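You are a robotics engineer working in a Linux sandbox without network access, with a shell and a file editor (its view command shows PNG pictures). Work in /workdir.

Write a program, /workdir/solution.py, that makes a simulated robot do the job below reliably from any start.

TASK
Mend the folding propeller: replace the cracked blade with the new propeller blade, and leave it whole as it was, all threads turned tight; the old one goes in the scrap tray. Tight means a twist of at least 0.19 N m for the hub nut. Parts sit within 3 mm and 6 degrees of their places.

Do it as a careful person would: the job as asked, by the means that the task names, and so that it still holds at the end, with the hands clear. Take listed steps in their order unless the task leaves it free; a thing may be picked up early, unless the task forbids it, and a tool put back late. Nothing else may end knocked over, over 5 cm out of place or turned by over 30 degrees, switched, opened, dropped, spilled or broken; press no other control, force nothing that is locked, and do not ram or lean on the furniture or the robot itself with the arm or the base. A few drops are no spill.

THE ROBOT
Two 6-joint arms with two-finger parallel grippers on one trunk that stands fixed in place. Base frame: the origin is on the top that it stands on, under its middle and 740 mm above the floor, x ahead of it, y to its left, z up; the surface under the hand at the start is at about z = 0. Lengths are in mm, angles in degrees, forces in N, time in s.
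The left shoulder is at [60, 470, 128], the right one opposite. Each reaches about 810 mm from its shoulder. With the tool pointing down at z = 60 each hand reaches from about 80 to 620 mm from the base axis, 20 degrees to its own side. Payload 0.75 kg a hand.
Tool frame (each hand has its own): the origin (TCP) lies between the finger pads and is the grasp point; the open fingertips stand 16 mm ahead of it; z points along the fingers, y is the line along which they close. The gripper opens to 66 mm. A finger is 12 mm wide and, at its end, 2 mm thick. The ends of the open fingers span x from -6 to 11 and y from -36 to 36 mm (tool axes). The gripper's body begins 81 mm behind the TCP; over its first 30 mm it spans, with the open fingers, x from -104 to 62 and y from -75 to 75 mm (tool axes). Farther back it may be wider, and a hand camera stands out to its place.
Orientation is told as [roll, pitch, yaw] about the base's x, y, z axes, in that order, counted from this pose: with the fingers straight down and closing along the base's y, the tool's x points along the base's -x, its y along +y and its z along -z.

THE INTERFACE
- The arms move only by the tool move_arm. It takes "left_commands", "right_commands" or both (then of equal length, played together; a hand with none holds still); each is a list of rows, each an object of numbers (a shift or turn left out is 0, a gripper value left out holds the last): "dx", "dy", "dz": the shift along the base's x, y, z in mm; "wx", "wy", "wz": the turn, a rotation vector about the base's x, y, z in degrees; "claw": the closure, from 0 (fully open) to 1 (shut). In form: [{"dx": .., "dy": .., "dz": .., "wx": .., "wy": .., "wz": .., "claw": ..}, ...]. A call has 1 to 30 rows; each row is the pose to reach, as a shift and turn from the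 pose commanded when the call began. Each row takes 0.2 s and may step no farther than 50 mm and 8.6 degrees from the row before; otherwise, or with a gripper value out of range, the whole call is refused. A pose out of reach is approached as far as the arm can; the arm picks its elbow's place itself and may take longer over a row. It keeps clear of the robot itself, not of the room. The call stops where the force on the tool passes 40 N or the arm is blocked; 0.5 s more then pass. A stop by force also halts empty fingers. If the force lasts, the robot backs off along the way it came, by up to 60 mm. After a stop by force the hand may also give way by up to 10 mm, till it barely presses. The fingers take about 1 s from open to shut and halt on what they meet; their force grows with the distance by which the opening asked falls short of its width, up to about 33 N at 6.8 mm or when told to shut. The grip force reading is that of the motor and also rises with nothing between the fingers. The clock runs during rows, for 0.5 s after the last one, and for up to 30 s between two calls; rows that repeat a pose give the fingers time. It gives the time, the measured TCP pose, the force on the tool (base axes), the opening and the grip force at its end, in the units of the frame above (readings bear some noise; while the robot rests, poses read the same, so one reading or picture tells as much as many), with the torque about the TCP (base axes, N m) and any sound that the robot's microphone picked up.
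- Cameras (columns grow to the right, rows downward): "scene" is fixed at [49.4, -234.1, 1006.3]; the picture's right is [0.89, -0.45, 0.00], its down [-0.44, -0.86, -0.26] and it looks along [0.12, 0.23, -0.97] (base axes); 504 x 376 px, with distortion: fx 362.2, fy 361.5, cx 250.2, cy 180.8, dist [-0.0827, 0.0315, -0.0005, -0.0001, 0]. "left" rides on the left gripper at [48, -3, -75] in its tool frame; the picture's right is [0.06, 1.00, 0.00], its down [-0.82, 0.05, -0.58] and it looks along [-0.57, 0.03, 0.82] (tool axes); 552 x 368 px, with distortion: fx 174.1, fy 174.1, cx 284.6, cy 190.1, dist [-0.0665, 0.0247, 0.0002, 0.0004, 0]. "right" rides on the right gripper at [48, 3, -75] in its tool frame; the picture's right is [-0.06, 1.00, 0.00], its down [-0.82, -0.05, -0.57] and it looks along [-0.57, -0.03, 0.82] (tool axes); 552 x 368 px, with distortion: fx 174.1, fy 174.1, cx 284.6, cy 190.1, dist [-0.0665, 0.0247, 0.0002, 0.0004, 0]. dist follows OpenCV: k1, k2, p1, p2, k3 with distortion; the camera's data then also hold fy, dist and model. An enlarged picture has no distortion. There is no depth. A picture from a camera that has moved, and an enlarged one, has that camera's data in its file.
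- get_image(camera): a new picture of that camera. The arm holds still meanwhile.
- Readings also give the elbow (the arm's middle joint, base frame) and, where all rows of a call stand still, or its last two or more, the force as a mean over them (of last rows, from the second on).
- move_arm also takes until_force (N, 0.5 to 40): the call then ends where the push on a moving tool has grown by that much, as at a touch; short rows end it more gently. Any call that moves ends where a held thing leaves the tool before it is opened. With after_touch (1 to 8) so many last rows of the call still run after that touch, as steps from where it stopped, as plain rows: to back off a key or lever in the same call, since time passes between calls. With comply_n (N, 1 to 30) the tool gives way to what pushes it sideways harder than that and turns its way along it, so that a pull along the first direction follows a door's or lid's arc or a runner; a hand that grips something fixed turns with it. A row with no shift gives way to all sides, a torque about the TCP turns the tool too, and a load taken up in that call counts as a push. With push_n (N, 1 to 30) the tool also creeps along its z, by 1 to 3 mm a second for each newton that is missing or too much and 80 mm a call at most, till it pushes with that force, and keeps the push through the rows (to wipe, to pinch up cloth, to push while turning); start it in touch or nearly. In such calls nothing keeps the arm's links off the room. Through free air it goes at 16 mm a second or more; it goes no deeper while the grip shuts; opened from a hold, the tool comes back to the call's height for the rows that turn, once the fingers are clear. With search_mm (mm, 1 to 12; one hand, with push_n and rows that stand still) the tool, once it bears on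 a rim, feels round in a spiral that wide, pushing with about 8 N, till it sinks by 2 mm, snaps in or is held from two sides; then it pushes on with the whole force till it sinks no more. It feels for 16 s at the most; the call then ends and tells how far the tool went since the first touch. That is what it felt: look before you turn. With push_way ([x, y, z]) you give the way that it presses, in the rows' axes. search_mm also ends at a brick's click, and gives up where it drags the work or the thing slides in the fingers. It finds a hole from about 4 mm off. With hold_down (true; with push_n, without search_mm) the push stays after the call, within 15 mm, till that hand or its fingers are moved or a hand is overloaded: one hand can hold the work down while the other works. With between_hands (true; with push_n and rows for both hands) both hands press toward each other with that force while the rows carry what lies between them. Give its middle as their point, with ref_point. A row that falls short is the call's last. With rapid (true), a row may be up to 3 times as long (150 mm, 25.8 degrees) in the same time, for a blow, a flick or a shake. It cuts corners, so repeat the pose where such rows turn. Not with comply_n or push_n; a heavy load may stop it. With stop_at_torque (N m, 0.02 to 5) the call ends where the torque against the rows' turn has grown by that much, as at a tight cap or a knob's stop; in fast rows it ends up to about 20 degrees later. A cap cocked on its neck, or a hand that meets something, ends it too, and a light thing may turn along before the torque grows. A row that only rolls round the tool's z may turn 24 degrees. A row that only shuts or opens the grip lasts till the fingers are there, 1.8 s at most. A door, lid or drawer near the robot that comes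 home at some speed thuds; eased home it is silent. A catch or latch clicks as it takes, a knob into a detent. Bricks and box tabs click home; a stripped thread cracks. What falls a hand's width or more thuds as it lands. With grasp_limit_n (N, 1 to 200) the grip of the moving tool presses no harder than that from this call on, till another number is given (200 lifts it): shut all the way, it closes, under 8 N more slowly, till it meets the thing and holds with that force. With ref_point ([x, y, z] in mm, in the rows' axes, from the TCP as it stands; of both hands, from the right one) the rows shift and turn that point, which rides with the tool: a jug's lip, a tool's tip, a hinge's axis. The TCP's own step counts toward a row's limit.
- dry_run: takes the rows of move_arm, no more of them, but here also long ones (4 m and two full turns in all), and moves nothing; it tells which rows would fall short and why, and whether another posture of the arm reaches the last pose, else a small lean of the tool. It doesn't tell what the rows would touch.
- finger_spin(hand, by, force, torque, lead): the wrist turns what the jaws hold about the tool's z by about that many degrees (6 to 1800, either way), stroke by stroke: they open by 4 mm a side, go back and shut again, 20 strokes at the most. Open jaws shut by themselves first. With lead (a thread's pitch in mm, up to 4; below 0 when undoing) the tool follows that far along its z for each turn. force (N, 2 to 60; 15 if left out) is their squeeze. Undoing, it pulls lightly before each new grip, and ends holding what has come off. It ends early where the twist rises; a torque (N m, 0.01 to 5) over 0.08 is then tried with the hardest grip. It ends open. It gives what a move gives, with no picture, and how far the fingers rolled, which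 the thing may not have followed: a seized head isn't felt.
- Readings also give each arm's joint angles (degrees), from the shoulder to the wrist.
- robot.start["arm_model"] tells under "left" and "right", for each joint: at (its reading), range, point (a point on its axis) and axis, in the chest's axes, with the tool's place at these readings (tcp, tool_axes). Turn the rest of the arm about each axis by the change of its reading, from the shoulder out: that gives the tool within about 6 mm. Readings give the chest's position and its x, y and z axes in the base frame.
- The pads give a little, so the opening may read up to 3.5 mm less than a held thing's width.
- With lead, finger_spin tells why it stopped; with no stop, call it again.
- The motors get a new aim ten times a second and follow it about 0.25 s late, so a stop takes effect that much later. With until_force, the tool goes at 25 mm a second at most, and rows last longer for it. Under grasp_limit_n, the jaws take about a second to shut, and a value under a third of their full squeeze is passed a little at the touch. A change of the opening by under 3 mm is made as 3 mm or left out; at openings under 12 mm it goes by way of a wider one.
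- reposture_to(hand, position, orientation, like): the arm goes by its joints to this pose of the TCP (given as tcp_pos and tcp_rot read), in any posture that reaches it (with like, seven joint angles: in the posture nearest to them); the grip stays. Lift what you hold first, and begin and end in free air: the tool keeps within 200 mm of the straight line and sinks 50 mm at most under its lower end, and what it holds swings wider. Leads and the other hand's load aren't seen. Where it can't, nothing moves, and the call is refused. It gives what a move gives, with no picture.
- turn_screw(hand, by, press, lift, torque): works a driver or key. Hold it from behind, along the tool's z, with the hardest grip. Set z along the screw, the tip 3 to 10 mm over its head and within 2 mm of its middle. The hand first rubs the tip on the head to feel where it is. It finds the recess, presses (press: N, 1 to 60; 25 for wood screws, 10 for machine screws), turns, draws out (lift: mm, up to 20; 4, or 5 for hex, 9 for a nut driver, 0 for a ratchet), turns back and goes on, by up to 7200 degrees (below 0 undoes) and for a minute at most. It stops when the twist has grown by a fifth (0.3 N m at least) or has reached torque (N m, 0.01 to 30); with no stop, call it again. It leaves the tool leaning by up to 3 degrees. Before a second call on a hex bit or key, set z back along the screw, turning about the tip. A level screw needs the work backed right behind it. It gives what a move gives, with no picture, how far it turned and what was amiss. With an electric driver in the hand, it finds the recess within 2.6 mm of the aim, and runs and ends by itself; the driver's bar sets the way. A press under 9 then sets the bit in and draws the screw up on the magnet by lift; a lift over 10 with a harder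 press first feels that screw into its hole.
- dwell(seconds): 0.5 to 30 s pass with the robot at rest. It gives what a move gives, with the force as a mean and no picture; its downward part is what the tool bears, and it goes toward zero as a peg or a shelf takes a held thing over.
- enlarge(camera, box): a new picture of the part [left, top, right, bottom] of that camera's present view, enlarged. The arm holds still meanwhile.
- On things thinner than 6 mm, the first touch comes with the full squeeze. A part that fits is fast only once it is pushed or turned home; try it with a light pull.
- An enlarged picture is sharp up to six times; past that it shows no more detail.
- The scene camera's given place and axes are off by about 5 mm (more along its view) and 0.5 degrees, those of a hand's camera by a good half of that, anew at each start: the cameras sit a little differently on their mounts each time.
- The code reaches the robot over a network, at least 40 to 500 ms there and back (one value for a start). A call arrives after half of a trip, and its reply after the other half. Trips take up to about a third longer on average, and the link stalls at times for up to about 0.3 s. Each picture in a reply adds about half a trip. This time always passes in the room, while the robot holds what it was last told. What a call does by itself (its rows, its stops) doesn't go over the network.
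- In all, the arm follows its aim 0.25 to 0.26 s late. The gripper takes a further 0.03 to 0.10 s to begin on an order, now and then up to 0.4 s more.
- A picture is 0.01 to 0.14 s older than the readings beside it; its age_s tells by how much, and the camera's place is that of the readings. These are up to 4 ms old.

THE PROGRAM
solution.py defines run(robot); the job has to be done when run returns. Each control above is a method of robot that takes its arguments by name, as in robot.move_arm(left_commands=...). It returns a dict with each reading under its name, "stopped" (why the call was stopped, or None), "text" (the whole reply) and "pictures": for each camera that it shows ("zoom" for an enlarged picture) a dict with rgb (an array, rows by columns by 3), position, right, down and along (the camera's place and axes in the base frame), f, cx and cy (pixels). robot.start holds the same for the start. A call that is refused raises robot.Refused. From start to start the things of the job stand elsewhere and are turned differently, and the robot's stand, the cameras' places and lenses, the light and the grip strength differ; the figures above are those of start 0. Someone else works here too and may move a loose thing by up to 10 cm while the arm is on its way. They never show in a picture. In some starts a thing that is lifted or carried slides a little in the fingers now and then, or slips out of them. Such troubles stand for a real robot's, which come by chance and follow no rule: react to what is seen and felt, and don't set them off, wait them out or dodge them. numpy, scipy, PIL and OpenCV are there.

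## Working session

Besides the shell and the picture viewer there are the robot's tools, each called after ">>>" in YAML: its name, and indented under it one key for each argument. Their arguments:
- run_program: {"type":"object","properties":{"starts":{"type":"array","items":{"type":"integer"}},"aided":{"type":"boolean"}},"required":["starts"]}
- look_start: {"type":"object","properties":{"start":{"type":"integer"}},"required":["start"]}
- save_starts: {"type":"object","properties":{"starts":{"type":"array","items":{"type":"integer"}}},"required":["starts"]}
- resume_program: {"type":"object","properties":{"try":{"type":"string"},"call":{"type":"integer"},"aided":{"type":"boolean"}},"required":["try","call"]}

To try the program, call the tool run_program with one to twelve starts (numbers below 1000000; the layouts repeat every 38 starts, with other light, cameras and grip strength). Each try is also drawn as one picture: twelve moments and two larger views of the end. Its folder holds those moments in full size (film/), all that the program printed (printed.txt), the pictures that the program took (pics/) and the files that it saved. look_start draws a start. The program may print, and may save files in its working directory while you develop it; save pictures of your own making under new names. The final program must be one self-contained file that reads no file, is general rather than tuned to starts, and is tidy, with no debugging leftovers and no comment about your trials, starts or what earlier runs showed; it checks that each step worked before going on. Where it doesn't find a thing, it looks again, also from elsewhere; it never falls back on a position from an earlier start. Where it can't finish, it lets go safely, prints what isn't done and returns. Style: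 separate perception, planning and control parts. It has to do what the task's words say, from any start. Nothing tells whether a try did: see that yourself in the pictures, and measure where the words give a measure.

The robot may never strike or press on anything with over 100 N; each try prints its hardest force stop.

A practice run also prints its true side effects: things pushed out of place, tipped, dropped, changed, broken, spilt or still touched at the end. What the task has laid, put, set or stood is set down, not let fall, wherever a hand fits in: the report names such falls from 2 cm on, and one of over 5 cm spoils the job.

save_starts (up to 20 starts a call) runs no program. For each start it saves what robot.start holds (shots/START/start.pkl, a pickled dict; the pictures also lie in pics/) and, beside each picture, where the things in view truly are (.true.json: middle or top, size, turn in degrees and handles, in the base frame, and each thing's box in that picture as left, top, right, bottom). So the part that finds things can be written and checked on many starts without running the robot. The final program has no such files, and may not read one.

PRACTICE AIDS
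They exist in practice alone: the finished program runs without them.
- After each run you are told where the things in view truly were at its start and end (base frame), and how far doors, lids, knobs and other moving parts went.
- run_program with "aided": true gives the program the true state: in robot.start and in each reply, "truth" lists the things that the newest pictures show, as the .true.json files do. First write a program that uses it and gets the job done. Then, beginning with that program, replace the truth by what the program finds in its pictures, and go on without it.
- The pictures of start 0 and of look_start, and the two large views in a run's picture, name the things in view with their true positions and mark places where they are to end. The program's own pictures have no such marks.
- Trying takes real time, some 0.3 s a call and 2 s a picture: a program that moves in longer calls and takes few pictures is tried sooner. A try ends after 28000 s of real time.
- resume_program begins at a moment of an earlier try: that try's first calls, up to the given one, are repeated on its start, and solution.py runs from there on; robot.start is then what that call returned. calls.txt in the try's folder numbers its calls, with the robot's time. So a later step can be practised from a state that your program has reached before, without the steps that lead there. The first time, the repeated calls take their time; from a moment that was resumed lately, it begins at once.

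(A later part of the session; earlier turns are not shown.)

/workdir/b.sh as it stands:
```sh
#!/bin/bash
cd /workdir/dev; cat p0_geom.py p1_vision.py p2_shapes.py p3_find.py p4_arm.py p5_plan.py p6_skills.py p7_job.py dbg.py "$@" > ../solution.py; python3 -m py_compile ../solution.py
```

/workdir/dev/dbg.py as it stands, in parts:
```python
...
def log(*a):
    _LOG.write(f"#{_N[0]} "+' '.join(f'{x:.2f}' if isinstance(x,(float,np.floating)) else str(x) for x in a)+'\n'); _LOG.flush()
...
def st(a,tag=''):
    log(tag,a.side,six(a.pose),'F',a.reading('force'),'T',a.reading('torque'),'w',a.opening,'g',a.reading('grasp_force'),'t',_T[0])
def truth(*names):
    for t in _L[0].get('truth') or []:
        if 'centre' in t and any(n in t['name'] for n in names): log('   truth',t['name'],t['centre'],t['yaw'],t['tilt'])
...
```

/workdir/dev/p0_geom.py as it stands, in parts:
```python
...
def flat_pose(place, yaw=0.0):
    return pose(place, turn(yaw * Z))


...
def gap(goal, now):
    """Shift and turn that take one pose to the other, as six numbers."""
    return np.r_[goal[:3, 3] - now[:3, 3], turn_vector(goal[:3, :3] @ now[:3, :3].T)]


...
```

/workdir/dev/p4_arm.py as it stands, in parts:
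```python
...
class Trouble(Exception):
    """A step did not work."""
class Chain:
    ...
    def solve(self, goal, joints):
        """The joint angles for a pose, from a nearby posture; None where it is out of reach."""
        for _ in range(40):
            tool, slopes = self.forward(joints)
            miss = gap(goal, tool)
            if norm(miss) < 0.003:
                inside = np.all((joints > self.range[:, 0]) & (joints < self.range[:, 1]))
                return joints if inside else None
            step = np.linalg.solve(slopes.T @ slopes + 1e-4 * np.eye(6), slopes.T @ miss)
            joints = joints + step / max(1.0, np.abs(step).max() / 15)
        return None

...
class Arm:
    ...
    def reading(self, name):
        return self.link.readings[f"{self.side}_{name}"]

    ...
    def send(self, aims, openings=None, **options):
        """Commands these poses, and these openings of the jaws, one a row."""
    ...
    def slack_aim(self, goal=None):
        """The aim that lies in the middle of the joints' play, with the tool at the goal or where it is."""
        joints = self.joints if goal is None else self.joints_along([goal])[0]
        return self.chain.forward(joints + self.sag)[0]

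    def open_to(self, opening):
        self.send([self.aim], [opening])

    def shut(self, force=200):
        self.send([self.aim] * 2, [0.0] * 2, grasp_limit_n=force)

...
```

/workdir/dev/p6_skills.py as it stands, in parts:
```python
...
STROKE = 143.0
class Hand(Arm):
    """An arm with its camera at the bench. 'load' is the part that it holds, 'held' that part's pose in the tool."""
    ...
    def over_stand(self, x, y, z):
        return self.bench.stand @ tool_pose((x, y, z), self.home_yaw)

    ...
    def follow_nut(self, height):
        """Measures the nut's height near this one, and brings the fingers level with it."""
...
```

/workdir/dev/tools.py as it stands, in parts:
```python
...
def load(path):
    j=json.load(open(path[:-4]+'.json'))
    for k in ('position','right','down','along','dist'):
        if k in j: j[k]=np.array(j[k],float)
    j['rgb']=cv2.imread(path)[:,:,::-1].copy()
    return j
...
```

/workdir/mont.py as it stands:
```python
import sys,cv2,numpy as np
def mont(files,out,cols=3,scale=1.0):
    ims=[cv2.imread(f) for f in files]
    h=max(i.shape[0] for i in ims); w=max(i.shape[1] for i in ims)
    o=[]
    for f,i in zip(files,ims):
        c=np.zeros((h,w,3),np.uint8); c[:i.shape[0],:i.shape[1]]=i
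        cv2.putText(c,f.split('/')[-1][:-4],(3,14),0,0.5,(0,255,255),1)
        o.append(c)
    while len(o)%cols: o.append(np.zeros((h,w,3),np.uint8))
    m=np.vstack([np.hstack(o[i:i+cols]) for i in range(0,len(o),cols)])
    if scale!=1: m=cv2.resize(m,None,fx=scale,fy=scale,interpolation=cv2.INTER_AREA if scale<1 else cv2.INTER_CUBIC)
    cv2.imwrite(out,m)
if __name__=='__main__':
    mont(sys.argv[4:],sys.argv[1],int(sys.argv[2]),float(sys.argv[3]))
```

```bash
cd /workdir; for r in 3 34 28; do tail -14 runs/019_start$r/log.txt | grep -v "^ " | cut -c1-170; done; python3 mont.py /tmp/m.png 3 1 runs/019_start{3,34,28}/v*_trayview.png; sed -n '/blade on/,$p' runs/019_start8/log.txt | grep -v "bearing\|   fit" | cut -c1-170
```

```text
#138 shut on cracked blade right [219.01  19.72  63.09   0.17  -0.21  89.05] F [1.3, 3.0, -0.4] T [-0.08, -0.1, 0.02] w 17.70 g 32.90 t 220.60
#139 lifted right [218.68  19.71  81.03   0.25   0.09  89.07] F [-0.2, 1.5, -7.4] T [0.42, -0.19, 0.08] w 17.70 g 32.60 t 222.90
#141 load cracked blade [-13.76   0.13  18.29  -0.09   0.07 179.52] [ 0.16  0.13  0.14 -0.09 -0.28 -0.27] 0.80 149 [0.26 0.06 0.3  0.69 0.32 0.09]
#141 bearing [ 0.17  0.31  0.49 -0.01  0.15  0.04] 0.74 267 [0.07 0.23 0.22 0.11 0.16 0.04]
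#143 tray 0.38 [ 319.26 -226.9    20.      0.      0.     56.  ]
#143 tray fit [ 323.83 -225.39    0.     -0.01   -0.02   55.96] 0.02 2
#143 Traceback (most recent call last):
<run_path>.Trouble: the scrap tray is not where it was

#138 shut on cracked blade right [207.64 -81.29  62.46   0.06  -0.43  89.75] F [-1.3, -2.6, 0.4] T [-0.16, 0.02, 0.05] w 17.60 g 33.00 t 235.40
#139 lifted right [208.76 -80.03  83.07   0.07  -0.73  89.6 ] F [-0.9, -0.6, -7.9] T [0.32, -0.15, 0.0] w 17.60 g 32.70 t 237.80
#141 load cracked blade [-13.68  -0.05  18.06  -0.05   0.24 179.85] [-0.36 -0.05  0.51 -0.01 -0.67 -0.1 ] 0.74 141 [0.31 0.07 0.36 0.67 0.36 0.09]
#141 bearing [-0.    0.74  0.23 -0.07  0.02  0.07] 0.74 253 [0.07 0.27 0.24 0.13 0.21 0.06]
#143 tray 0.37 [ 370.02 -354.36   20.      0.      0.     36.  ]
#143 tray fit [ 373.46 -353.98   -0.02   -0.     -0.05   35.17] 0.06 6
#143 Traceback (most recent call last):
<run_path>.Trouble: the scrap tray is not where it was

#137 shut on cracked blade right [212.86  63.9   61.63  -0.    -7.66  89.52] F [4.4, 14.8, 3.2] T [-0.44, 0.05, -0.01] w 17.90 g 32.80 t 201.50
#138 lifted right [213.27  63.91  77.05  -0.17  -7.47  89.4 ] F [-1.0, -2.4, -8.7] T [0.32, -0.17, 0.07] w 17.90 g 33.10 t 203.70
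#140 load cracked blade [-13.22   0.13  18.67   0.13  -7.53 179.46] [ 0.19  0.13  0.09 -0.1  -0.13 -0.29] 0.83 167 [0.19 0.05 0.23 0.53 0.27 0.07]
#140 bearing [-0.14  0.09  0.44 -0.17 -0.06 -0.  ] 0.55 211 [0.06 0.25 0.19 0.06 0.14 0.04]
#142 tray 0.38 [ 269.53 -192.91   20.      0.      0.     68.  ]
#142 tray fit [ 268.31 -194.56    0.07    0.01    0.     68.08] 0.03 3
#142 Traceback (most recent call last):
<run_path>.Trouble: the scrap tray is not where it was

#164 ===== blade on 278.10
#166 find new blade [0.72, 0.72, 0.46]
#169 find new blade [0.93, 0.92, 0.92, 0.91, 0.54, 0.49]
#169 grip new blade left [20.5  0.  17.5  0.   0.   0. ] 0.00
#172 find new blade [0.92, 0.91, 0.9, 0.88, 0.55, 0.44]
#176 close new blade [ 32.58 281.98  22.6   -0.27   0.4   17.31] [ 0.47  0.59  1.37 -0.3   0.48  0.08] 0.98 365 [0.04 0.03 0.2  0.32 0.15 0.05]
#180 shut on new blade left [ 52.25 288.67  39.38  -0.02   0.36  17.48] F [-0.6, -1.5, -0.4] T [-0.28, 0.11, 0.05] w 16.60 g 32.40 t 313.90
#183 load new blade [20.28  0.06 16.98  0.27  0.02  0.31] [-0.38  0.06  0.07  0.01 -0.01  0.14] 0.95 278 [0.03 0.03 0.13 0.3  0.09 0.05]
#186 load new blade [20.17  0.03 17.46  0.17 -0.36  0.26] [-0.11 -0.03  0.48 -0.09 -0.38 -0.05] 0.71 209 [0.06 0.05 0.2  0.46 0.33 0.12]
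#189 load new blade [20.21  0.04 17.4   0.05 -0.32  0.28] [ 0.04  0.02 -0.06 -0.12  0.05  0.01] 0.60 177 [0.07 0.05 0.21 0.5  0.38 0.14]
#198 load new blade [20.16  0.06 17.5   0.2  -0.17  0.34] [-0.04  0.01  0.09  0.14  0.15  0.06] 0.62 183 [0.07 0.05 0.21 0.49 0.42 0.15]
#198 line up [ 0.52 -0.11 -0.63  1.03 -0.92 -0.28]
#201 load new blade [20.14  0.1  17.38 -0.19 -0.16  0.37] [-0.02  0.04 -0.11 -0.39  0.01  0.04] 0.61 179 [0.08 0.06 0.22 0.55 0.4  0.15]
#201 slid left [130.14 -45.    74.27   0.27   0.72 -89.38] F [-0.9, 14.9, 2.0] T [0.05, 0.12, 0.05] w 16.60 g 33.10 t 338.50
#201    miss [-0.1   1.14 -2.14 -0.57  0.45 -0.25]
#202 deep left [130.17 -43.69  62.15  -0.3   -0.11 -89.72] F [0.9, -11.7, 14.4] T [0.44, -0.14, 0.07] w 16.60 g 33.20 t 342.10
#202    miss [-0.08  0.08 -1.73  0.27 -0.11  0.09]
#207 seat new blade 45.00 [-0.06 -0.76  2.62  0.94 -0.59 -0.21] 0.77 266
#207 seated 47.62
#207 ===== bar on 346.30
#210 find clamp bar [0.89, 0.63, 0.6]
#214 close clamp bar [ 39.21 164.61  -0.92   0.71  -0.05 -90.15] [ 0.22  0.17  0.43 -0.33 -0.87  0.05] 0.92 372 [0.11 0.05 0.18 0.38 0.81 0.07]
#222 shut on clamp bar left [ 40.07 161.36  17.1    0.8   -0.03 -90.19] F [1.0, -0.3, 0.8] T [-0.04, 0.08, 0.03] w 23.30 g 32.80 t 367.70
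#225 load clamp bar [ 3.55  0.07 17.91 -0.06  0.06  0.28] [ 0.29  0.07 -0.09 -0.16  0.08  0.32] 0.77 248 [0.04 0.06 0.11 0.5  0.23 0.05]
#228 load clamp bar [ 3.62  0.01 17.81  0.41  0.48  0.3 ] [ 0.06 -0.06 -0.1   0.47  0.42  0.01] 0.71 227 [0.04 0.06 0.13 0.49 0.3  0.05]
#231 load clamp bar [ 3.63 -0.01 17.85  0.48  0.5   0.29] [ 0.01 -0.02  0.04  0.07  0.03 -0.  ] 0.71 229 [0.04 0.07 0.13 0.5  0.29 0.05]
#237 load clamp bar [ 3.64  0.   17.87  0.42  0.55  0.31] [ 0.01  0.01  0.01 -0.06  0.05  0.01] 0.71 229 [0.04 0.06 0.13 0.5  0.3  0.05]
#237 line up [ 0.15 -0.52 -0.77  0.09  0.07 -0.21]
#240 load clamp bar [ 3.65 -0.   17.94  0.4   0.65  0.32] [ 0.01 -0.    0.07 -0.03  0.09  0.01] 0.75 240 [0.04 0.06 0.12 0.49 0.27 0.05]
#240 slid left [129.26   0.02 100.26   0.41  -1.19 -89.92] F [-0.8, 3.3, 2.2] T [-0.14, -0.05, -0.01] w 23.30 g 33.30 t 385.70
#240    miss [ 0.62 -0.79 -1.24  0.55  0.02  0.23]
#241 deep left [130.01  -0.49  70.66   0.37  -0.88 -89.62] F [-0.6, -7.8, 18.5] T [0.56, 0.0, 0.01] w 23.30 g 33.00 t 390.90
#241    miss [-0.1  -0.38 -1.67  0.23 -0.02 -0.06]
#246 seat clamp bar 53.00 [ 0.22 -0.14 -0.19  0.19  0.15  0.25] 0.93 325
#246 seated 52.81
#246 ===== nut on 395.10
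#249 find hub nut [0.91, 0.52, 0.5]
#253 close hub nut [279.42 241.31   1.06   0.06   1.3  -90.  ] [-0.01 -0.11  0.17  1.24  0.02  0.  ] 0.87 318 [0.11 0.18 0.24 0.41 0.45 0.18]
#258 shut on hub nut left [279.84 240.52  20.53   0.38   1.17 -89.92] F [5.3, -4.1, -0.4] T [0.1, 0.13, 0.03] w 24.20 g 33.20 t 413.30
#261 load hub nut [ 0.62 -0.02 19.    0.05 -0.3   0.08] [ 0.22 -0.02 -0.48 -0.27 -0.43 -0.  ] 0.86 229 [0.24 0.07 0.27 0.3  0.43 0.16]
#264 load hub nut [ 0.62 -0.17 19.17 -0.11 -0.29  0.08] [ 0.   -0.15  0.17 -0.16  0.   -0.  ] 0.40 104 [0.65 0.18 0.79 0.72 0.96 0.43]
#267 load hub nut [ 0.39 -0.12 19.43 -0.16 -0.55  0.08] [-0.23  0.05  0.25 -0.05 -0.26  0.  ] 0.36 95 [0.63 0.2  0.76 0.76 0.95 0.41]
#272 load hub nut [ 0.07 -0.07 19.81 -0.24 -0.97  0.08] [-0.32  0.05  0.38 -0.08 -0.42  0.  ] 0.37 97 [0.66 0.2  0.79 0.75 0.99 0.39]
#272 line up [-0.34  0.2  -0.84  0.58 -0.16 -0.04]
#275 load hub nut [ 0.13 -0.06 19.61 -0.09 -1.3   0.08] [ 0.06  0.01 -0.2   0.16 -0.33  0.  ] 0.42 113 [0.56 0.13 0.64 0.56 0.93 0.28]
#275 slid left [129.75   2.62  99.28  -0.19   0.71 -89.71] F [1.5, -2.5, 4.9] T [0.24, 0.12, 0.01] w 24.20 g 32.90 t 430.90
#275    miss [ 0.38 -0.49  1.33  0.59 -0.1  -0.21]
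#276 deep left [129.63   2.01  88.63  -0.18   1.2  -90.17] F [0.6, -7.2, 17.4] T [0.49, 0.19, 0.13] w 24.20 g 32.90 t 434.40
#276    miss [ 0.5  -0.05 -1.93  0.11 -0.1   0.25]
#281 seat hub nut 69.10 [-0.32 -0.08  0.59  0.11 -0.28 -0.  ] 0.65 238
#281 seated 69.69
#288 seat hub nut 69.10 [-0.21 -0.04  0.46  0.19 -0.03 -0.  ] 0.32 118
#288 nut at 69.56 [ 0.63 -1.53  1.7  -0.   -0.04 -0.16]
#288 CHECKPOINT screw
#290 strokes left [129.49   1.72  87.07  -0.04  -0.18 -89.54] F [0.5, -1.5, -0.6] T [-0.1, 0.06, 0.04] w 35.80 g 0.10 t 456.20
#292 seat hub nut 68.57 [-0.24 -0.02 -0.14 -0.25 -0.3   0.  ] 0.38 139
#292 nut at 68.43 [ 0.73  0.78  0.02  0.31  0.01 -0.47]
#294 strokes left [129.32   2.73  87.21   0.01  -0.12 -89.73] F [-0.8, 4.9, -1.2] T [-0.27, -0.07, 0.0] w 35.80 g 0.00 t 466.10
#296 seat hub nut 67.43 [-0.27 -0.    0.22 -0.17 -0.27  0.  ] 0.37 137
#296 nut at 67.66 [ 0.45  0.01  0.06  0.09  0.02 -0.31]
#298 strokes left [129.71   1.79  85.11  -0.07  -0.4  -89.76] F [1.3, -9.5, 0.5] T [-0.17, 0.07, 0.07] w 35.10 g 0.20 t 476.70
#300 seat hub nut 66.66 [-0.22 -0.03  0.01 -0.15 -0.21  0.  ] 0.37 134
#300 nut at 66.68 [ 0.38  0.58  1.4   0.39 -0.08 -0.24]
#302 strokes left [129.88   2.43  84.78  -0.08  -0.09 -89.87] F [-0.2, -2.0, -0.2] T [-0.1, -0.11, -0.02] w 35.80 g 0.00 t 486.80
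#304 seat hub nut 65.68 [-0.21 -0.03  0.18 -0.25 -0.19  0.  ] 0.38 139
#304 nut at 65.86 [ 0.07  0.1   0.5   0.14 -0.08 -0.03]
#306 strokes left [129.71   2.69  84.27  -0.08   0.06 -89.98] F [0.3, 0.7, -0.7] T [-0.02, 0.05, 0.02] w 35.80 g 0.00 t 496.90
#308 seat hub nut 64.87 [-0.22 -0.08  0.15 -0.29 -0.15  0.  ] 0.40 148
#308 nut at 65.02 [ 0.26 -0.19 -0.03 -0.09 -0.08 -0.01]
#310 strokes left [129.65   2.8   83.04   0.02   0.09 -89.88] F [-0.1, 6.2, -2.7] T [-0.27, -0.04, 0.05] w 35.30 g 0.10 t 506.80
#312 seat hub nut 64.03 [-0.26 -0.16  0.07 -0.29 -0.06 -0.  ] 0.41 151
#312 nut at 64.10 [ 0.24 -0.19  0.64 -0.18  0.03 -0.17]
#314 strokes left [129.51   2.27  80.09  -0.06   0.07 -90.01] F [0.7, -8.3, -0.7] T [-0.29, -0.11, 0.0] w 35.60 g 0.00 t 517.10
#316 seat hub nut 63.11 [-0.24 -0.03  0.28 -0.19 -0.14  0.  ] 0.40 145
#316 nut at 63.39 [ 0.6   0.11  2.89  0.01 -0.06  0.01]
#316 ===== spinner on 517.10
#319 find spinner [0.94, 0.53, 0.52]
#323 close spinner [221.04 182.13  -0.61   0.55  -0.18 -90.  ] [-0.28  0.52  0.38  0.28 -0.08  0.  ] 0.93 325 [0.05 0.06 0.16 0.24 0.15 1.47]
#331 shut on spinner left [221.2  179.04  25.42   0.65  -0.54 -89.84] F [-1.3, 2.5, -0.3] T [-0.25, -0.08, -0.02] w 35.10 g 33.00 t 537.30
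#334 load spinner [ 3.4   0.05 26.22  0.13  0.96  0.16] [0.06 0.05 0.23 0.03 0.59 0.  ] 0.87 210 [0.04 0.03 0.19 0.12 0.38 1.49]
#337 load spinner [ 3.52  0.02 26.01 -0.02  0.85  0.16] [ 0.12 -0.03 -0.21 -0.16 -0.11  0.  ] 0.52 126 [0.06 0.05 0.44 0.23 0.74 1.7 ]
#340 load spinner [ 3.53  0.02 25.97 -0.03  0.77  0.16] [ 0.    0.   -0.04 -0.   -0.08  0.  ] 0.56 134 [0.06 0.04 0.46 0.24 0.78 1.73]
#349 load spinner [ 3.49  0.05 26.19 -0.01  1.09  0.16] [-0.04  0.03  0.22  0.01  0.32 -0.  ] 0.51 122 [0.07 0.05 0.51 0.27 0.88 1.75]
#349 line up [-0.02  1.31 -1.45 -0.41 -0.31 -0.25]
#357 load spinner [ 3.53  0.02 25.95 -0.    0.76  0.16] [ 0.04 -0.02 -0.24  0.01 -0.33 -0.  ] 0.55 132 [0.06 0.04 0.46 0.26 0.79 1.77]
#357 line up [-0.35  0.46  0.58 -0.12  0.02 -0.26]
#360 load spinner [ 3.56 -0.01 25.82  0.12  0.64  0.16] [ 0.03 -0.04 -0.13  0.13 -0.12 -0.  ] 0.61 147 [0.05 0.04 0.35 0.23 0.59 1.75]
#360 slid left [129.89  -2.3  105.26  -0.3   -0.83 -90.05] F [0.2, 0.3, 4.9] T [0.24, 0.08, 0.0] w 35.10 g 33.20 t 564.30
#360    miss [ 0.26  1.62  1.61  0.19 -0.42  0.21]
#361 heard: snap
#361 deep left [129.6   -0.41  86.88   0.25  -1.6  -89.76] F [0.0, -1.4, 28.0] T [0.65, 0.16, 0.04] w 35.10 g 33.70 t 569.80
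#361    miss [  0.31   0.08 -13.98   0.96   0.13  -0.09]
#366 seat spinner 62.00 [-0.21  0.1   0.49  0.09 -0.35 -0.  ] 0.65 200
#366 seated 62.49
```

View /tmp/m.png

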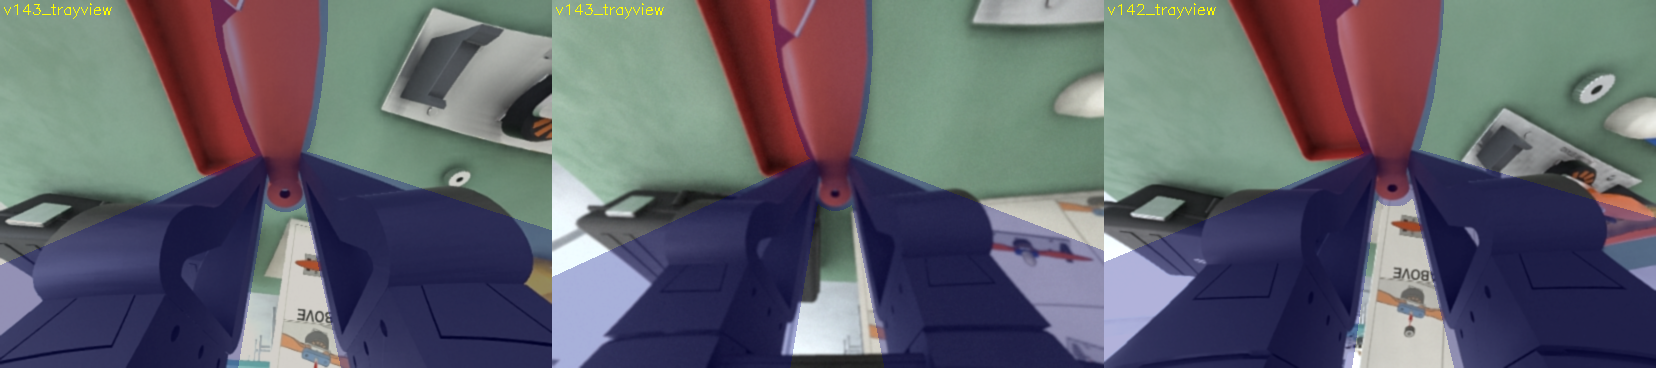

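```bash
cd /workdir/dev; cat > x1.py <<'EOF'
REPLAY=('019_start8',316)
_sd=Hand.screw_down
def screw_down(self):
    _sd(self)
    nut=self.bench.nut; height=62.6
    log('keys',list(self.link.readings.keys()))
    def rep(tag,k):
        log(tag,k,'lag',gap(self.aim,self.read_pose)[5],'T',self.reading('torque'),'F',self.reading('force'),'w',self.opening,'g',self.reading('grasp_force'),'J6',self.reading('joint angles')[6])
    for stroke in range(5):
        aim=self.slack_aim(self.over_stand(0,0,height+nut.grip[2]))
        self.send([aim])
        at=lambda a: aim@flat_pose((0,0,0),-self.sign*a)
        self.send([at(STROKE*k/6) for k in range(1,7)],[nut.width+10]*6)
        rep('open',STROKE)
        self.shut(200); rep('shut',STROKE)
        a=STROKE; hard=0
        while a>0:
            t=abs(self.reading('torque')[2])
            a-=2 if t>0.12 else 8
            hard+=t>0.12
            self.send([at(a)]); rep('turn',a)
            if hard>22: break
        self.open_to(nut.width+10); rep('opened',a)
        self.send([at(a*k/6) for k in range(5,-1,-1)])
        height=self.follow_nut(62.3); truth('nut')
        if hard>22: break
    raise Trouble('end')
Hand.screw_down=screw_down
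EOF
cd ..; ./b.sh x1.py
```

```text
(no output)
```

>>> resume_program:
  try: "019_start8"
  call: 316
  aided: true

```text
start 8: the program ran to its end; ended at 662 s after 110 calls; force stops 0; side effects: none; picture: runs/020_start8/film.png
truly, at the start (base frame, mm): propeller blade middle [102.0, 305.0, 28.0], turned 17.0 degrees; propeller blade middle [115.0, 103.0, 49.0], turned 90.0 degrees; clamp bar middle [115.0, 0.0, 57.0], turned -90.0 degrees; spinner middle [115.0, 0.0, 85.0], turned -90.0 degrees; cracked blade middle [115.0, -103.0, 49.0], turned -90.0 degrees; scrap tray top [231.0, 6.0, 4.0], turned -167.0 degrees; field case middle [470.0, -430.0, 38.0], turned -90.0 degrees; parts bin middle [450.0, 340.0, 30.0], turned -90.0 degrees; parts bin middle [450.0, 510.0, 30.0], turned -90.0 degrees; blade rest middle [101.0, 304.0, 12.0], turned -73.0 degrees; leaflet middle [452.0, 7.0, 133.0], turned -81.0 degrees
truly, at the end (base frame, mm): propeller blade middle [115.0, -103.0, 49.0], turned -90.0 degrees; propeller blade middle [115.0, 103.0, 49.0], turned 90.0 degrees; clamp bar middle [116.0, 0.0, 57.0], turned -90.0 degrees; hub nut middle [115.0, 0.0, 69.0], turned 10.0 degrees; spinner middle [213.0, 175.0, 23.0], turned -90.0 degrees; cracked blade middle [232.0, 2.0, 8.0], turned -77.0 degrees; scrap tray top [231.0, 6.0, 4.0], turned -167.0 degrees; scrap tray middle [231.0, 6.0, 14.0], turned -167.0 degrees; field case middle [470.0, -430.0, 38.0], turned -90.0 degrees; blade rest middle [101.0, 304.0, 12.0], turned -73.0 degrees; copper link middle [-120.0, -200.0, 8.0], turned -90.0 degrees; leaflet middle [452.0, 7.0, 133.0], turned -81.0 degrees
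Traceback (most recent call last):
  File "solution.py", line 1405, in run
    step()
    ~~~~^^
  File "solution.py", line 1395, in <lambda>
    ("nut on", lambda: self.fit_part(bench.nut)),
                       ~~~~~~~~~~~~~^^^^^^^^^^^
  File "solution.py", line 1384, in fit_part
    hand.screw_down()
    ~~~~~~~~~~~~~~~^^
  File "solution.py", line 1497, in screw_down
    raise Trouble('end')
<run_path>.Trouble: end
```

```bash
cd /workdir; sed -n '/keys/,$p' runs/020_start8/log.txt | grep -v bearing | cut -c1-200
```

```text
#316 keys ['stopped', 'text', 'time', 'left_tcp_pos', 'left_tcp_rot', 'left_force', 'left_torque', 'left_gripper_width', 'left_grasp_force', 'left_joint angles', 'left_elbow', 'right_tcp_pos', 'right_
#318 open 143.00 lag 0.70 T [0.27, 0.11, 0.02] F [-0.3, 1.7, -1.2] w 35.60 g 0.00 J6 134.50
#319 shut 143.00 lag -0.09 T [-0.34, -0.07, -0.07] F [1.0, 6.8, 0.1] w 24.80 g 33.50 J6 135.30
#320 turn 135.00 lag -0.39 T [0.32, -0.12, 0.02] F [0.2, -0.1, 0.7] w 24.80 g 32.90 J6 127.60
#321 turn 127.00 lag -0.29 T [0.43, -0.03, 0.03] F [0.8, -2.6, 1.4] w 24.80 g 33.10 J6 119.50
#322 turn 119.00 lag -0.69 T [0.38, 0.17, 0.11] F [0.3, 1.8, -0.4] w 24.80 g 33.70 J6 111.90
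#323 turn 111.00 lag -0.59 T [0.39, 0.08, 0.08] F [0.7, 3.0, -0.8] w 24.80 g 33.20 J6 103.80
#324 turn 103.00 lag -0.99 T [0.23, 0.1, 0.12] F [0.6, 7.0, -2.2] w 24.80 g 32.90 J6 96.10
#325 turn 95.00 lag -0.50 T [0.41, 0.01, 0.04] F [1.8, -7.9, -0.1] w 24.80 g 33.10 J6 87.70
#326 turn 87.00 lag -0.41 T [0.43, 0.01, 0.09] F [1.2, -5.1, -0.6] w 24.80 g 32.90 J6 79.60
#327 turn 79.00 lag -0.71 T [0.36, 0.0, 0.06] F [0.6, -0.2, 0.1] w 24.80 g 32.60 J6 71.90
#328 turn 71.00 lag -0.72 T [-0.39, 0.02, 0.1] F [1.4, 11.1, -3.0] w 24.80 g 33.20 J6 63.90
#329 turn 63.00 lag -0.33 T [0.45, -0.18, 0.07] F [0.9, -1.6, -0.8] w 24.80 g 33.30 J6 55.50
#330 turn 55.00 lag -0.74 T [0.28, -0.02, 0.11] F [0.5, -2.0, -0.5] w 24.80 g 32.70 J6 47.90
#331 turn 47.00 lag -0.64 T [0.26, -0.07, 0.08] F [0.6, -2.7, 0.3] w 24.80 g 33.30 J6 39.90
#332 turn 39.00 lag -0.64 T [0.19, -0.08, 0.1] F [1.1, -0.7, -0.8] w 24.80 g 33.30 J6 31.90
#333 turn 31.00 lag -0.74 T [0.33, -0.13, 0.09] F [1.2, -11.1, 0.3] w 24.80 g 32.90 J6 24.00
#334 turn 23.00 lag -0.65 T [0.29, -0.18, 0.05] F [0.9, -5.6, 0.3] w 24.80 g 32.50 J6 15.90
#335 turn 15.00 lag -0.74 T [0.06, -0.14, 0.06] F [-0.8, -1.6, 0.1] w 24.80 g 33.10 J6 8.10
#336 turn 7.00 lag -0.84 T [0.15, -0.12, 0.09] F [1.0, -9.0, 1.0] w 24.80 g 33.40 J6 0.20
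#337 turn -1.00 lag -0.83 T [-0.05, 0.08, 0.04] F [1.3, -8.3, 0.1] w 24.80 g 33.10 J6 -7.80
#338 opened -1.00 lag -0.13 T [-0.29, -0.15, -0.03] F [1.7, -6.9, -0.6] w 35.80 g 0.10 J6 -8.40
#341 seat hub nut 62.30 [-0.23 -0.12  0.55 -0.14 -0.09  0.  ] 0.38 138
#341 nut at 62.85 [ 0.76 -0.36  2.21 -0.18  0.02  0.34]
#341    truth hub nut [115.0, 0.0, 71.0] -4.00 0
#343 open 143.00 lag 0.72 T [-0.04, 0.07, 0.02] F [1.0, -6.0, -0.5] w 35.80 g 0.00 J6 134.60
#344 shut 143.00 lag -0.07 T [0.09, 0.03, -0.04] F [2.0, -5.5, -0.2] w 24.60 g 33.30 J6 135.40
#345 turn 135.00 lag -0.47 T [0.12, -0.03, 0.06] F [0.0, 3.8, -1.8] w 24.60 g 33.10 J6 127.80
#346 turn 127.00 lag -0.37 T [0.29, -0.1, 0.06] F [0.8, -2.0, -0.3] w 24.60 g 32.70 J6 119.60
#347 turn 119.00 lag -0.37 T [0.23, -0.11, 0.07] F [-0.2, 2.4, 0.0] w 24.60 g 33.10 J6 111.60
#348 turn 111.00 lag -0.37 T [0.32, -0.08, 0.05] F [0.2, 2.9, -0.5] w 24.60 g 32.90 J6 103.60
#349 turn 103.00 lag -0.48 T [0.36, -0.08, 0.05] F [1.1, -10.7, 1.3] w 24.60 g 33.10 J6 95.70
#350 turn 95.00 lag -0.38 T [0.47, -0.07, 0.05] F [1.1, -15.2, 0.1] w 24.60 g 33.70 J6 87.60
#351 turn 87.00 lag -0.38 T [0.45, 0.03, 0.06] F [2.0, -15.2, 0.6] w 24.60 g 33.00 J6 79.60
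#352 turn 79.00 lag -0.29 T [0.36, 0.12, 0.11] F [3.0, -13.6, -0.3] w 24.60 g 33.00 J6 71.60
#353 turn 71.00 lag -0.69 T [0.47, -0.06, 0.06] F [1.9, -5.5, -0.4] w 24.60 g 32.80 J6 64.00
#354 turn 63.00 lag -0.80 T [0.22, -0.02, 0.07] F [0.8, -1.2, -0.8] w 24.60 g 33.70 J6 56.10
#355 turn 55.00 lag -0.51 T [0.36, 0.02, 0.11] F [1.9, -9.7, 0.2] w 24.60 g 32.80 J6 47.80
#356 turn 47.00 lag -0.62 T [-0.11, -0.04, 0.11] F [0.4, 2.2, -1.6] w 24.50 g 33.30 J6 40.00
#357 turn 39.00 lag -0.82 T [0.12, 0.02, 0.1] F [1.6, -4.8, -0.4] w 24.50 g 32.80 J6 32.20
#358 turn 31.00 lag -0.52 T [0.21, 0.01, 0.1] F [0.6, -7.9, 0.6] w 24.50 g 32.80 J6 23.90
#359 turn 23.00 lag -0.62 T [-0.01, -0.05, 0.0] F [1.8, -6.4, -0.5] w 24.50 g 32.80 J6 16.00
#360 turn 15.00 lag -0.62 T [0.14, -0.04, 0.08] F [1.5, -9.5, 1.3] w 24.50 g 32.90 J6 8.00
#361 turn 7.00 lag -0.41 T [-0.44, -0.14, 0.0] F [0.4, -1.1, -2.7] w 24.50 g 32.90 J6 -0.20
#362 turn -1.00 lag -0.40 T [-0.22, -0.13, 0.02] F [-0.3, -5.6, 0.2] w 24.50 g 33.00 J6 -8.20
#363 opened -1.00 lag 0.30 T [-0.3, -0.14, -0.02] F [0.7, -8.5, -0.5] w 35.50 g 0.10 J6 -8.90
#366 seat hub nut 62.30 [-0.17 -0.18  0.05 -0.05 -0.13  0.  ] 0.40 146
#366 nut at 62.35 [-0.18 -1.57  2.21 -0.63  0.06  0.36]
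#366    truth hub nut [115.0, 0.0, 70.0] -143.00 0
#368 open 143.00 lag 0.83 T [-0.09, 0.04, 0.03] F [0.3, 0.4, -2.3] w 35.50 g 0.00 J6 134.50
#369 shut 143.00 lag 0.13 T [-0.26, -0.04, -0.01] F [-0.5, 2.2, 0.4] w 24.30 g 32.90 J6 135.10
#370 turn 135.00 lag -0.46 T [0.3, -0.12, 0.03] F [-0.5, -2.0, -0.2] w 24.30 g 32.90 J6 127.70
#371 turn 127.00 lag -0.56 T [0.35, 0.02, 0.06] F [0.5, -2.9, 0.0] w 24.30 g 33.10 J6 119.80
#372 turn 119.00 lag -0.46 T [0.35, -0.11, 0.02] F [0.0, -0.6, -0.4] w 24.30 g 33.30 J6 111.70
#373 turn 111.00 lag -0.56 T [0.45, 0.0, 0.1] F [2.0, -4.9, 0.4] w 24.30 g 33.20 J6 103.80
#374 turn 103.00 lag -0.67 T [0.32, -0.01, 0.09] F [1.8, -2.9, -0.1] w 24.30 g 33.00 J6 95.90
#375 turn 95.00 lag -0.27 T [0.46, -0.01, 0.05] F [2.3, -12.8, -0.1] w 24.30 g 33.20 J6 87.50
#376 turn 87.00 lag -0.37 T [0.41, -0.04, 0.09] F [2.8, -15.0, 0.5] w 24.30 g 33.10 J6 79.60
#377 turn 79.00 lag -0.38 T [0.4, -0.08, 0.09] F [1.6, -14.2, 0.1] w 24.30 g 32.70 J6 71.60
#378 turn 71.00 lag -0.29 T [0.43, -0.07, 0.06] F [2.7, -16.3, 1.3] w 24.30 g 32.50 J6 63.50
#379 turn 63.00 lag -0.60 T [0.3, 0.14, 0.08] F [2.3, -10.2, 0.5] w 24.30 g 32.40 J6 55.90
#380 turn 55.00 lag -0.60 T [0.39, -0.06, 0.02] F [0.5, -1.1, -0.5] w 24.30 g 33.00 J6 47.90
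#381 turn 47.00 lag -0.41 T [0.23, -0.08, 0.03] F [0.9, -4.7, -1.0] w 24.30 g 32.80 J6 39.70
#382 turn 39.00 lag -0.41 T [0.03, -0.14, 0.03] F [-0.5, -1.1, -2.6] w 24.30 g 32.70 J6 31.70
#383 turn 31.00 lag -0.41 T [0.05, -0.17, 0.04] F [-0.3, -1.2, -1.0] w 24.30 g 32.60 J6 23.70
#384 turn 23.00 lag -0.31 T [-0.14, -0.1, 0.04] F [0.0, -0.1, -1.6] w 24.30 g 33.30 J6 15.60
#385 turn 15.00 lag -0.31 T [-0.31, -0.15, 0.04] F [-0.4, -0.5, -2.0] w 24.30 g 32.70 J6 7.60
#386 turn 7.00 lag -0.20 T [-0.38, -0.11, 0.03] F [1.1, 1.1, -3.1] w 24.30 g 33.40 J6 -0.50
#387 turn -1.00 lag -0.40 T [0.24, 0.22, 0.09] F [1.4, -12.6, 0.0] w 24.30 g 32.80 J6 -8.30
#388 opened -1.00 lag 0.30 T [-0.19, -0.11, -0.02] F [-0.6, -5.2, -0.6] w 35.30 g 0.00 J6 -9.10
#391 seat hub nut 62.30 [-0.21 -0.14 -0.44 -0.11 -0.2   0.  ] 0.39 142
#391 nut at 61.86 [ 0.6  -0.53  2.35 -0.15 -0.15  0.34]
#391    truth hub nut [115.0, 0.0, 70.0] 74.00 0
#393 open 143.00 lag 0.83 T [0.22, 0.07, 0.02] F [1.2, -5.7, 0.9] w 35.30 g 0.20 J6 134.50
#394 shut 143.00 lag 0.23 T [0.25, 0.06, 0.04] F [2.1, -8.3, -0.9] w 24.60 g 33.30 J6 135.00
#395 turn 135.00 lag -0.66 T [0.13, 0.24, 0.11] F [0.1, 5.0, -0.6] w 24.60 g 33.00 J6 127.90
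#396 turn 127.00 lag -0.36 T [0.37, -0.01, 0.08] F [0.7, 1.6, 0.1] w 24.60 g 33.40 J6 119.60
#397 turn 119.00 lag -0.46 T [0.33, -0.18, 0.12] F [-0.8, 0.0, -0.3] w 24.60 g 33.10 J6 111.70
#398 turn 111.00 lag -0.86 T [0.47, 0.21, 0.19] F [0.7, -6.1, 0.1] w 24.60 g 32.80 J6 104.10
#399 turn 109.00 lag -0.66 T [0.35, -0.06, 0.12] F [1.4, -5.1, 0.8] w 24.60 g 32.90 J6 101.90
#400 turn 101.00 lag -1.06 T [0.51, 0.16, 0.24] F [1.4, -8.4, -0.3] w 24.60 g 33.20 J6 94.30
#401 turn 99.00 lag -0.87 T [0.42, -0.05, 0.2] F [1.6, -12.8, 0.0] w 24.60 g 32.20 J6 92.00
#402 turn 97.00 lag -0.77 T [0.5, -0.06, 0.23] F [1.2, -13.2, 0.6] w 24.60 g 33.00 J6 89.90
#403 turn 95.00 lag -0.96 T [0.03, -0.17, 0.23] F [0.7, -0.8, 0.6] w 24.60 g 33.20 J6 88.20
#404 turn 93.00 lag -0.77 T [0.22, -0.18, 0.2] F [0.0, -3.2, 0.6] w 24.60 g 32.90 J6 85.90
#405 turn 91.00 lag -0.97 T [0.1, -0.14, 0.26] F [0.6, -3.1, 0.4] w 24.60 g 33.00 J6 84.20
#406 turn 89.00 lag -0.87 T [0.17, -0.13, 0.27] F [0.1, -4.0, 0.1] w 24.60 g 33.20 J6 82.00
#407 turn 87.00 lag -1.57 T [-0.11, 0.15, 0.34] F [1.1, -6.0, -0.1] w 24.60 g 33.40 J6 80.70
#408 turn 85.00 lag -1.38 T [0.06, -0.08, 0.31] F [0.6, -0.8, -0.9] w 24.80 g 33.60 J6 78.60
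#409 turn 83.00 lag -1.47 T [-0.07, -0.18, 0.32] F [0.2, 0.4, -0.2] w 24.80 g 32.60 J6 76.70
#410 turn 81.00 lag -1.18 T [0.15, -0.11, 0.33] F [1.0, -3.1, 0.1] w 24.80 g 33.10 J6 74.30
#411 turn 79.00 lag -1.58 T [-0.38, 0.08, 0.41] F [0.0, 2.1, -1.3] w 24.80 g 32.50 J6 72.70
#412 turn 77.00 lag -1.78 T [-0.09, 0.12, 0.45] F [1.7, -4.6, 0.2] w 24.80 g 33.30 J6 71.00
#413 turn 75.00 lag -1.58 T [-0.38, -0.08, 0.33] F [0.6, -1.1, 0.1] w 24.80 g 33.40 J6 68.80
#414 turn 73.00 lag -1.49 T [-0.41, 0.05, 0.41] F [0.1, 1.4, -2.7] w 24.80 g 32.80 J6 66.70
#415 turn 71.00 lag -1.39 T [-0.39, 0.08, 0.38] F [-0.4, 1.5, -0.2] w 24.80 g 33.30 J6 64.60
#416 turn 69.00 lag -1.09 T [-0.31, -0.08, 0.31] F [-0.2, -4.3, -0.1] w 24.80 g 31.90 J6 62.30
#417 turn 67.00 lag -1.09 T [-0.41, 0.02, 0.27] F [-0.6, -0.3, 0.3] w 24.80 g 32.60 J6 60.30
#418 turn 65.00 lag -1.10 T [-0.45, 0.1, 0.29] F [-0.1, 1.3, -1.5] w 24.80 g 32.70 J6 58.40
#419 turn 63.00 lag -0.90 T [-0.2, -0.15, 0.19] F [1.3, -9.9, 0.7] w 24.80 g 33.00 J6 56.10
#420 turn 61.00 lag -0.90 T [0.33, 0.01, 0.21] F [2.0, -18.0, 3.9] w 24.50 g 33.20 J6 54.20
#421 turn 59.00 lag -0.70 T [0.33, -0.04, 0.2] F [1.6, -17.9, 4.7] w 24.30 g 33.00 J6 52.00
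#422 turn 57.00 lag -1.00 T [0.37, -0.03, 0.26] F [1.6, -16.8, 3.9] w 24.20 g 33.50 J6 50.20
#423 opened 57.00 lag -0.10 T [0.15, 0.07, 0.03] F [1.3, -13.3, 1.5] w 35.20 g 0.10 J6 49.40
#426 seat hub nut 62.30 [-0.21 -0.17 -0.68 -0.16 -0.13  0.  ] 0.43 158
#426 nut at 61.62 [ 0.97 -1.18  2.08 -0.11 -0.2   0.01]
#426    truth hub nut [115.0, 0.0, 69.0] 10.00 0
#426 Traceback (most recent call last):
  File "solution.py", line 1405, in run
    step()
    ~~~~^^
  File "solution.py", line 1395, in <lambda>
    ("nut on", lambda: self.fit_part(bench.nut)),
                       ~~~~~~~~~~~~~^^^^^^^^^^^
  File "solution.py", line 1384, in fit_part
    hand.screw_down()
    ~~~~~~~~~~~~~~~^^
  File "solution.py", line 1497, in screw_down
    raise Trouble('end')
<run_path>.Trouble: end
```

```bash
cd /workdir/dev; grep keys ../runs/020_start8/log.txt | cut -c200-600; python3 - <<'EOF'
import pickle
R=pickle.load(open('/workdir/runs/019_start8/rec.pkl','rb'))
n,k,r=R[361]; print(n,{a:b for a,b in r.items() if a not in('pictures','text','truth')}); print(r['text'])
EOF
cp -r /workdir/dev /workdir/old/dev_ctx4a
```

```text
_tcp_rot', 'right_force', 'right_torque', 'right_gripper_width', 'right_grasp_force', 'right_joint angles', 'right_elbow', "left joints allow a turn about the tool's z of", 'chest position', 'chest axes', 'truth', 'pictures']
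move_arm {'stopped': None, 'time': 569.8, 'left_tcp_pos': [113.9, -7.6, 85.9], 'left_tcp_rot': [2.8, -1.8, -92.6], 'left_force': [0.0, -1.4, 28.0], 'left_torque': [0.65, 0.16, 0.04], 'left_gripper_width': 35.1, 'left_grasp_force': 33.7, 'left_joint angles': [84.6, 26.2, 0.0, 80.4, -2.7, 71.4, -7.1], 'left_elbow': [77.1, 285.1, 370.7], 'right_tcp_pos': [337.5, -453.1, 269.5], 'right_tcp_rot': [2.9, -4.2, 1.2], 'right_force': [0.9, 0.2, 0.4], 'right_torque': [0.03, 0.01, 0.01], 'right_gripper_width': 66.0, 'right_grasp_force': 0.0, 'right_joint angles': [1.4, -17.7, 0.0, 100.7, 2.9, 92.8, 0.3], 'right_elbow': [24.9, -471.0, 432.2], "left joints allow a turn about the tool's z of": [160.0, -180.0], 'chest position': [-0.2, 0.1, 128.0], 'chest axes': [[1.0, 0.0, 0.0001], [0.0, 1.0, 0.0], [-0.0001, 0.0, 1.0]], 'heard': 'snap'}
time: 569.8
left_tcp_pos: [113.9, -7.6, 85.9]
left_tcp_rot: [2.8, -1.8, -92.6]
left_force: [0.0, -1.4, 28.0]
left_torque: [0.65, 0.16, 0.04]
left_gripper_width: 35.1
left_grasp_force: 33.7
left_joint angles: [84.6, 26.2, 0.0, 80.4, -2.7, 71.4, -7.1]
left_elbow: [77.1, 285.1, 370.7]
right_tcp_pos: [337.5, -453.1, 269.5]
right_tcp_rot: [2.9, -4.2, 1.2]
right_force: [0.9, 0.2, 0.4]
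right_torque: [0.03, 0.01, 0.01]
right_gripper_width: 66.0
right_grasp_force: 0.0
right_joint angles: [1.4, -17.7, 0.0, 100.7, 2.9, 92.8, 0.3]
right_elbow: [24.9, -471.0, 432.2]
left joints allow a turn about the tool's z of: [160.0, -180.0]
chest position: [-0.2, 0.1, 128.0]
chest axes: [[1.0, 0.0, 0.0001], [0.0, 1.0, 0.0], [-0.0001, 0.0, 1.0]]
heard: snap
```

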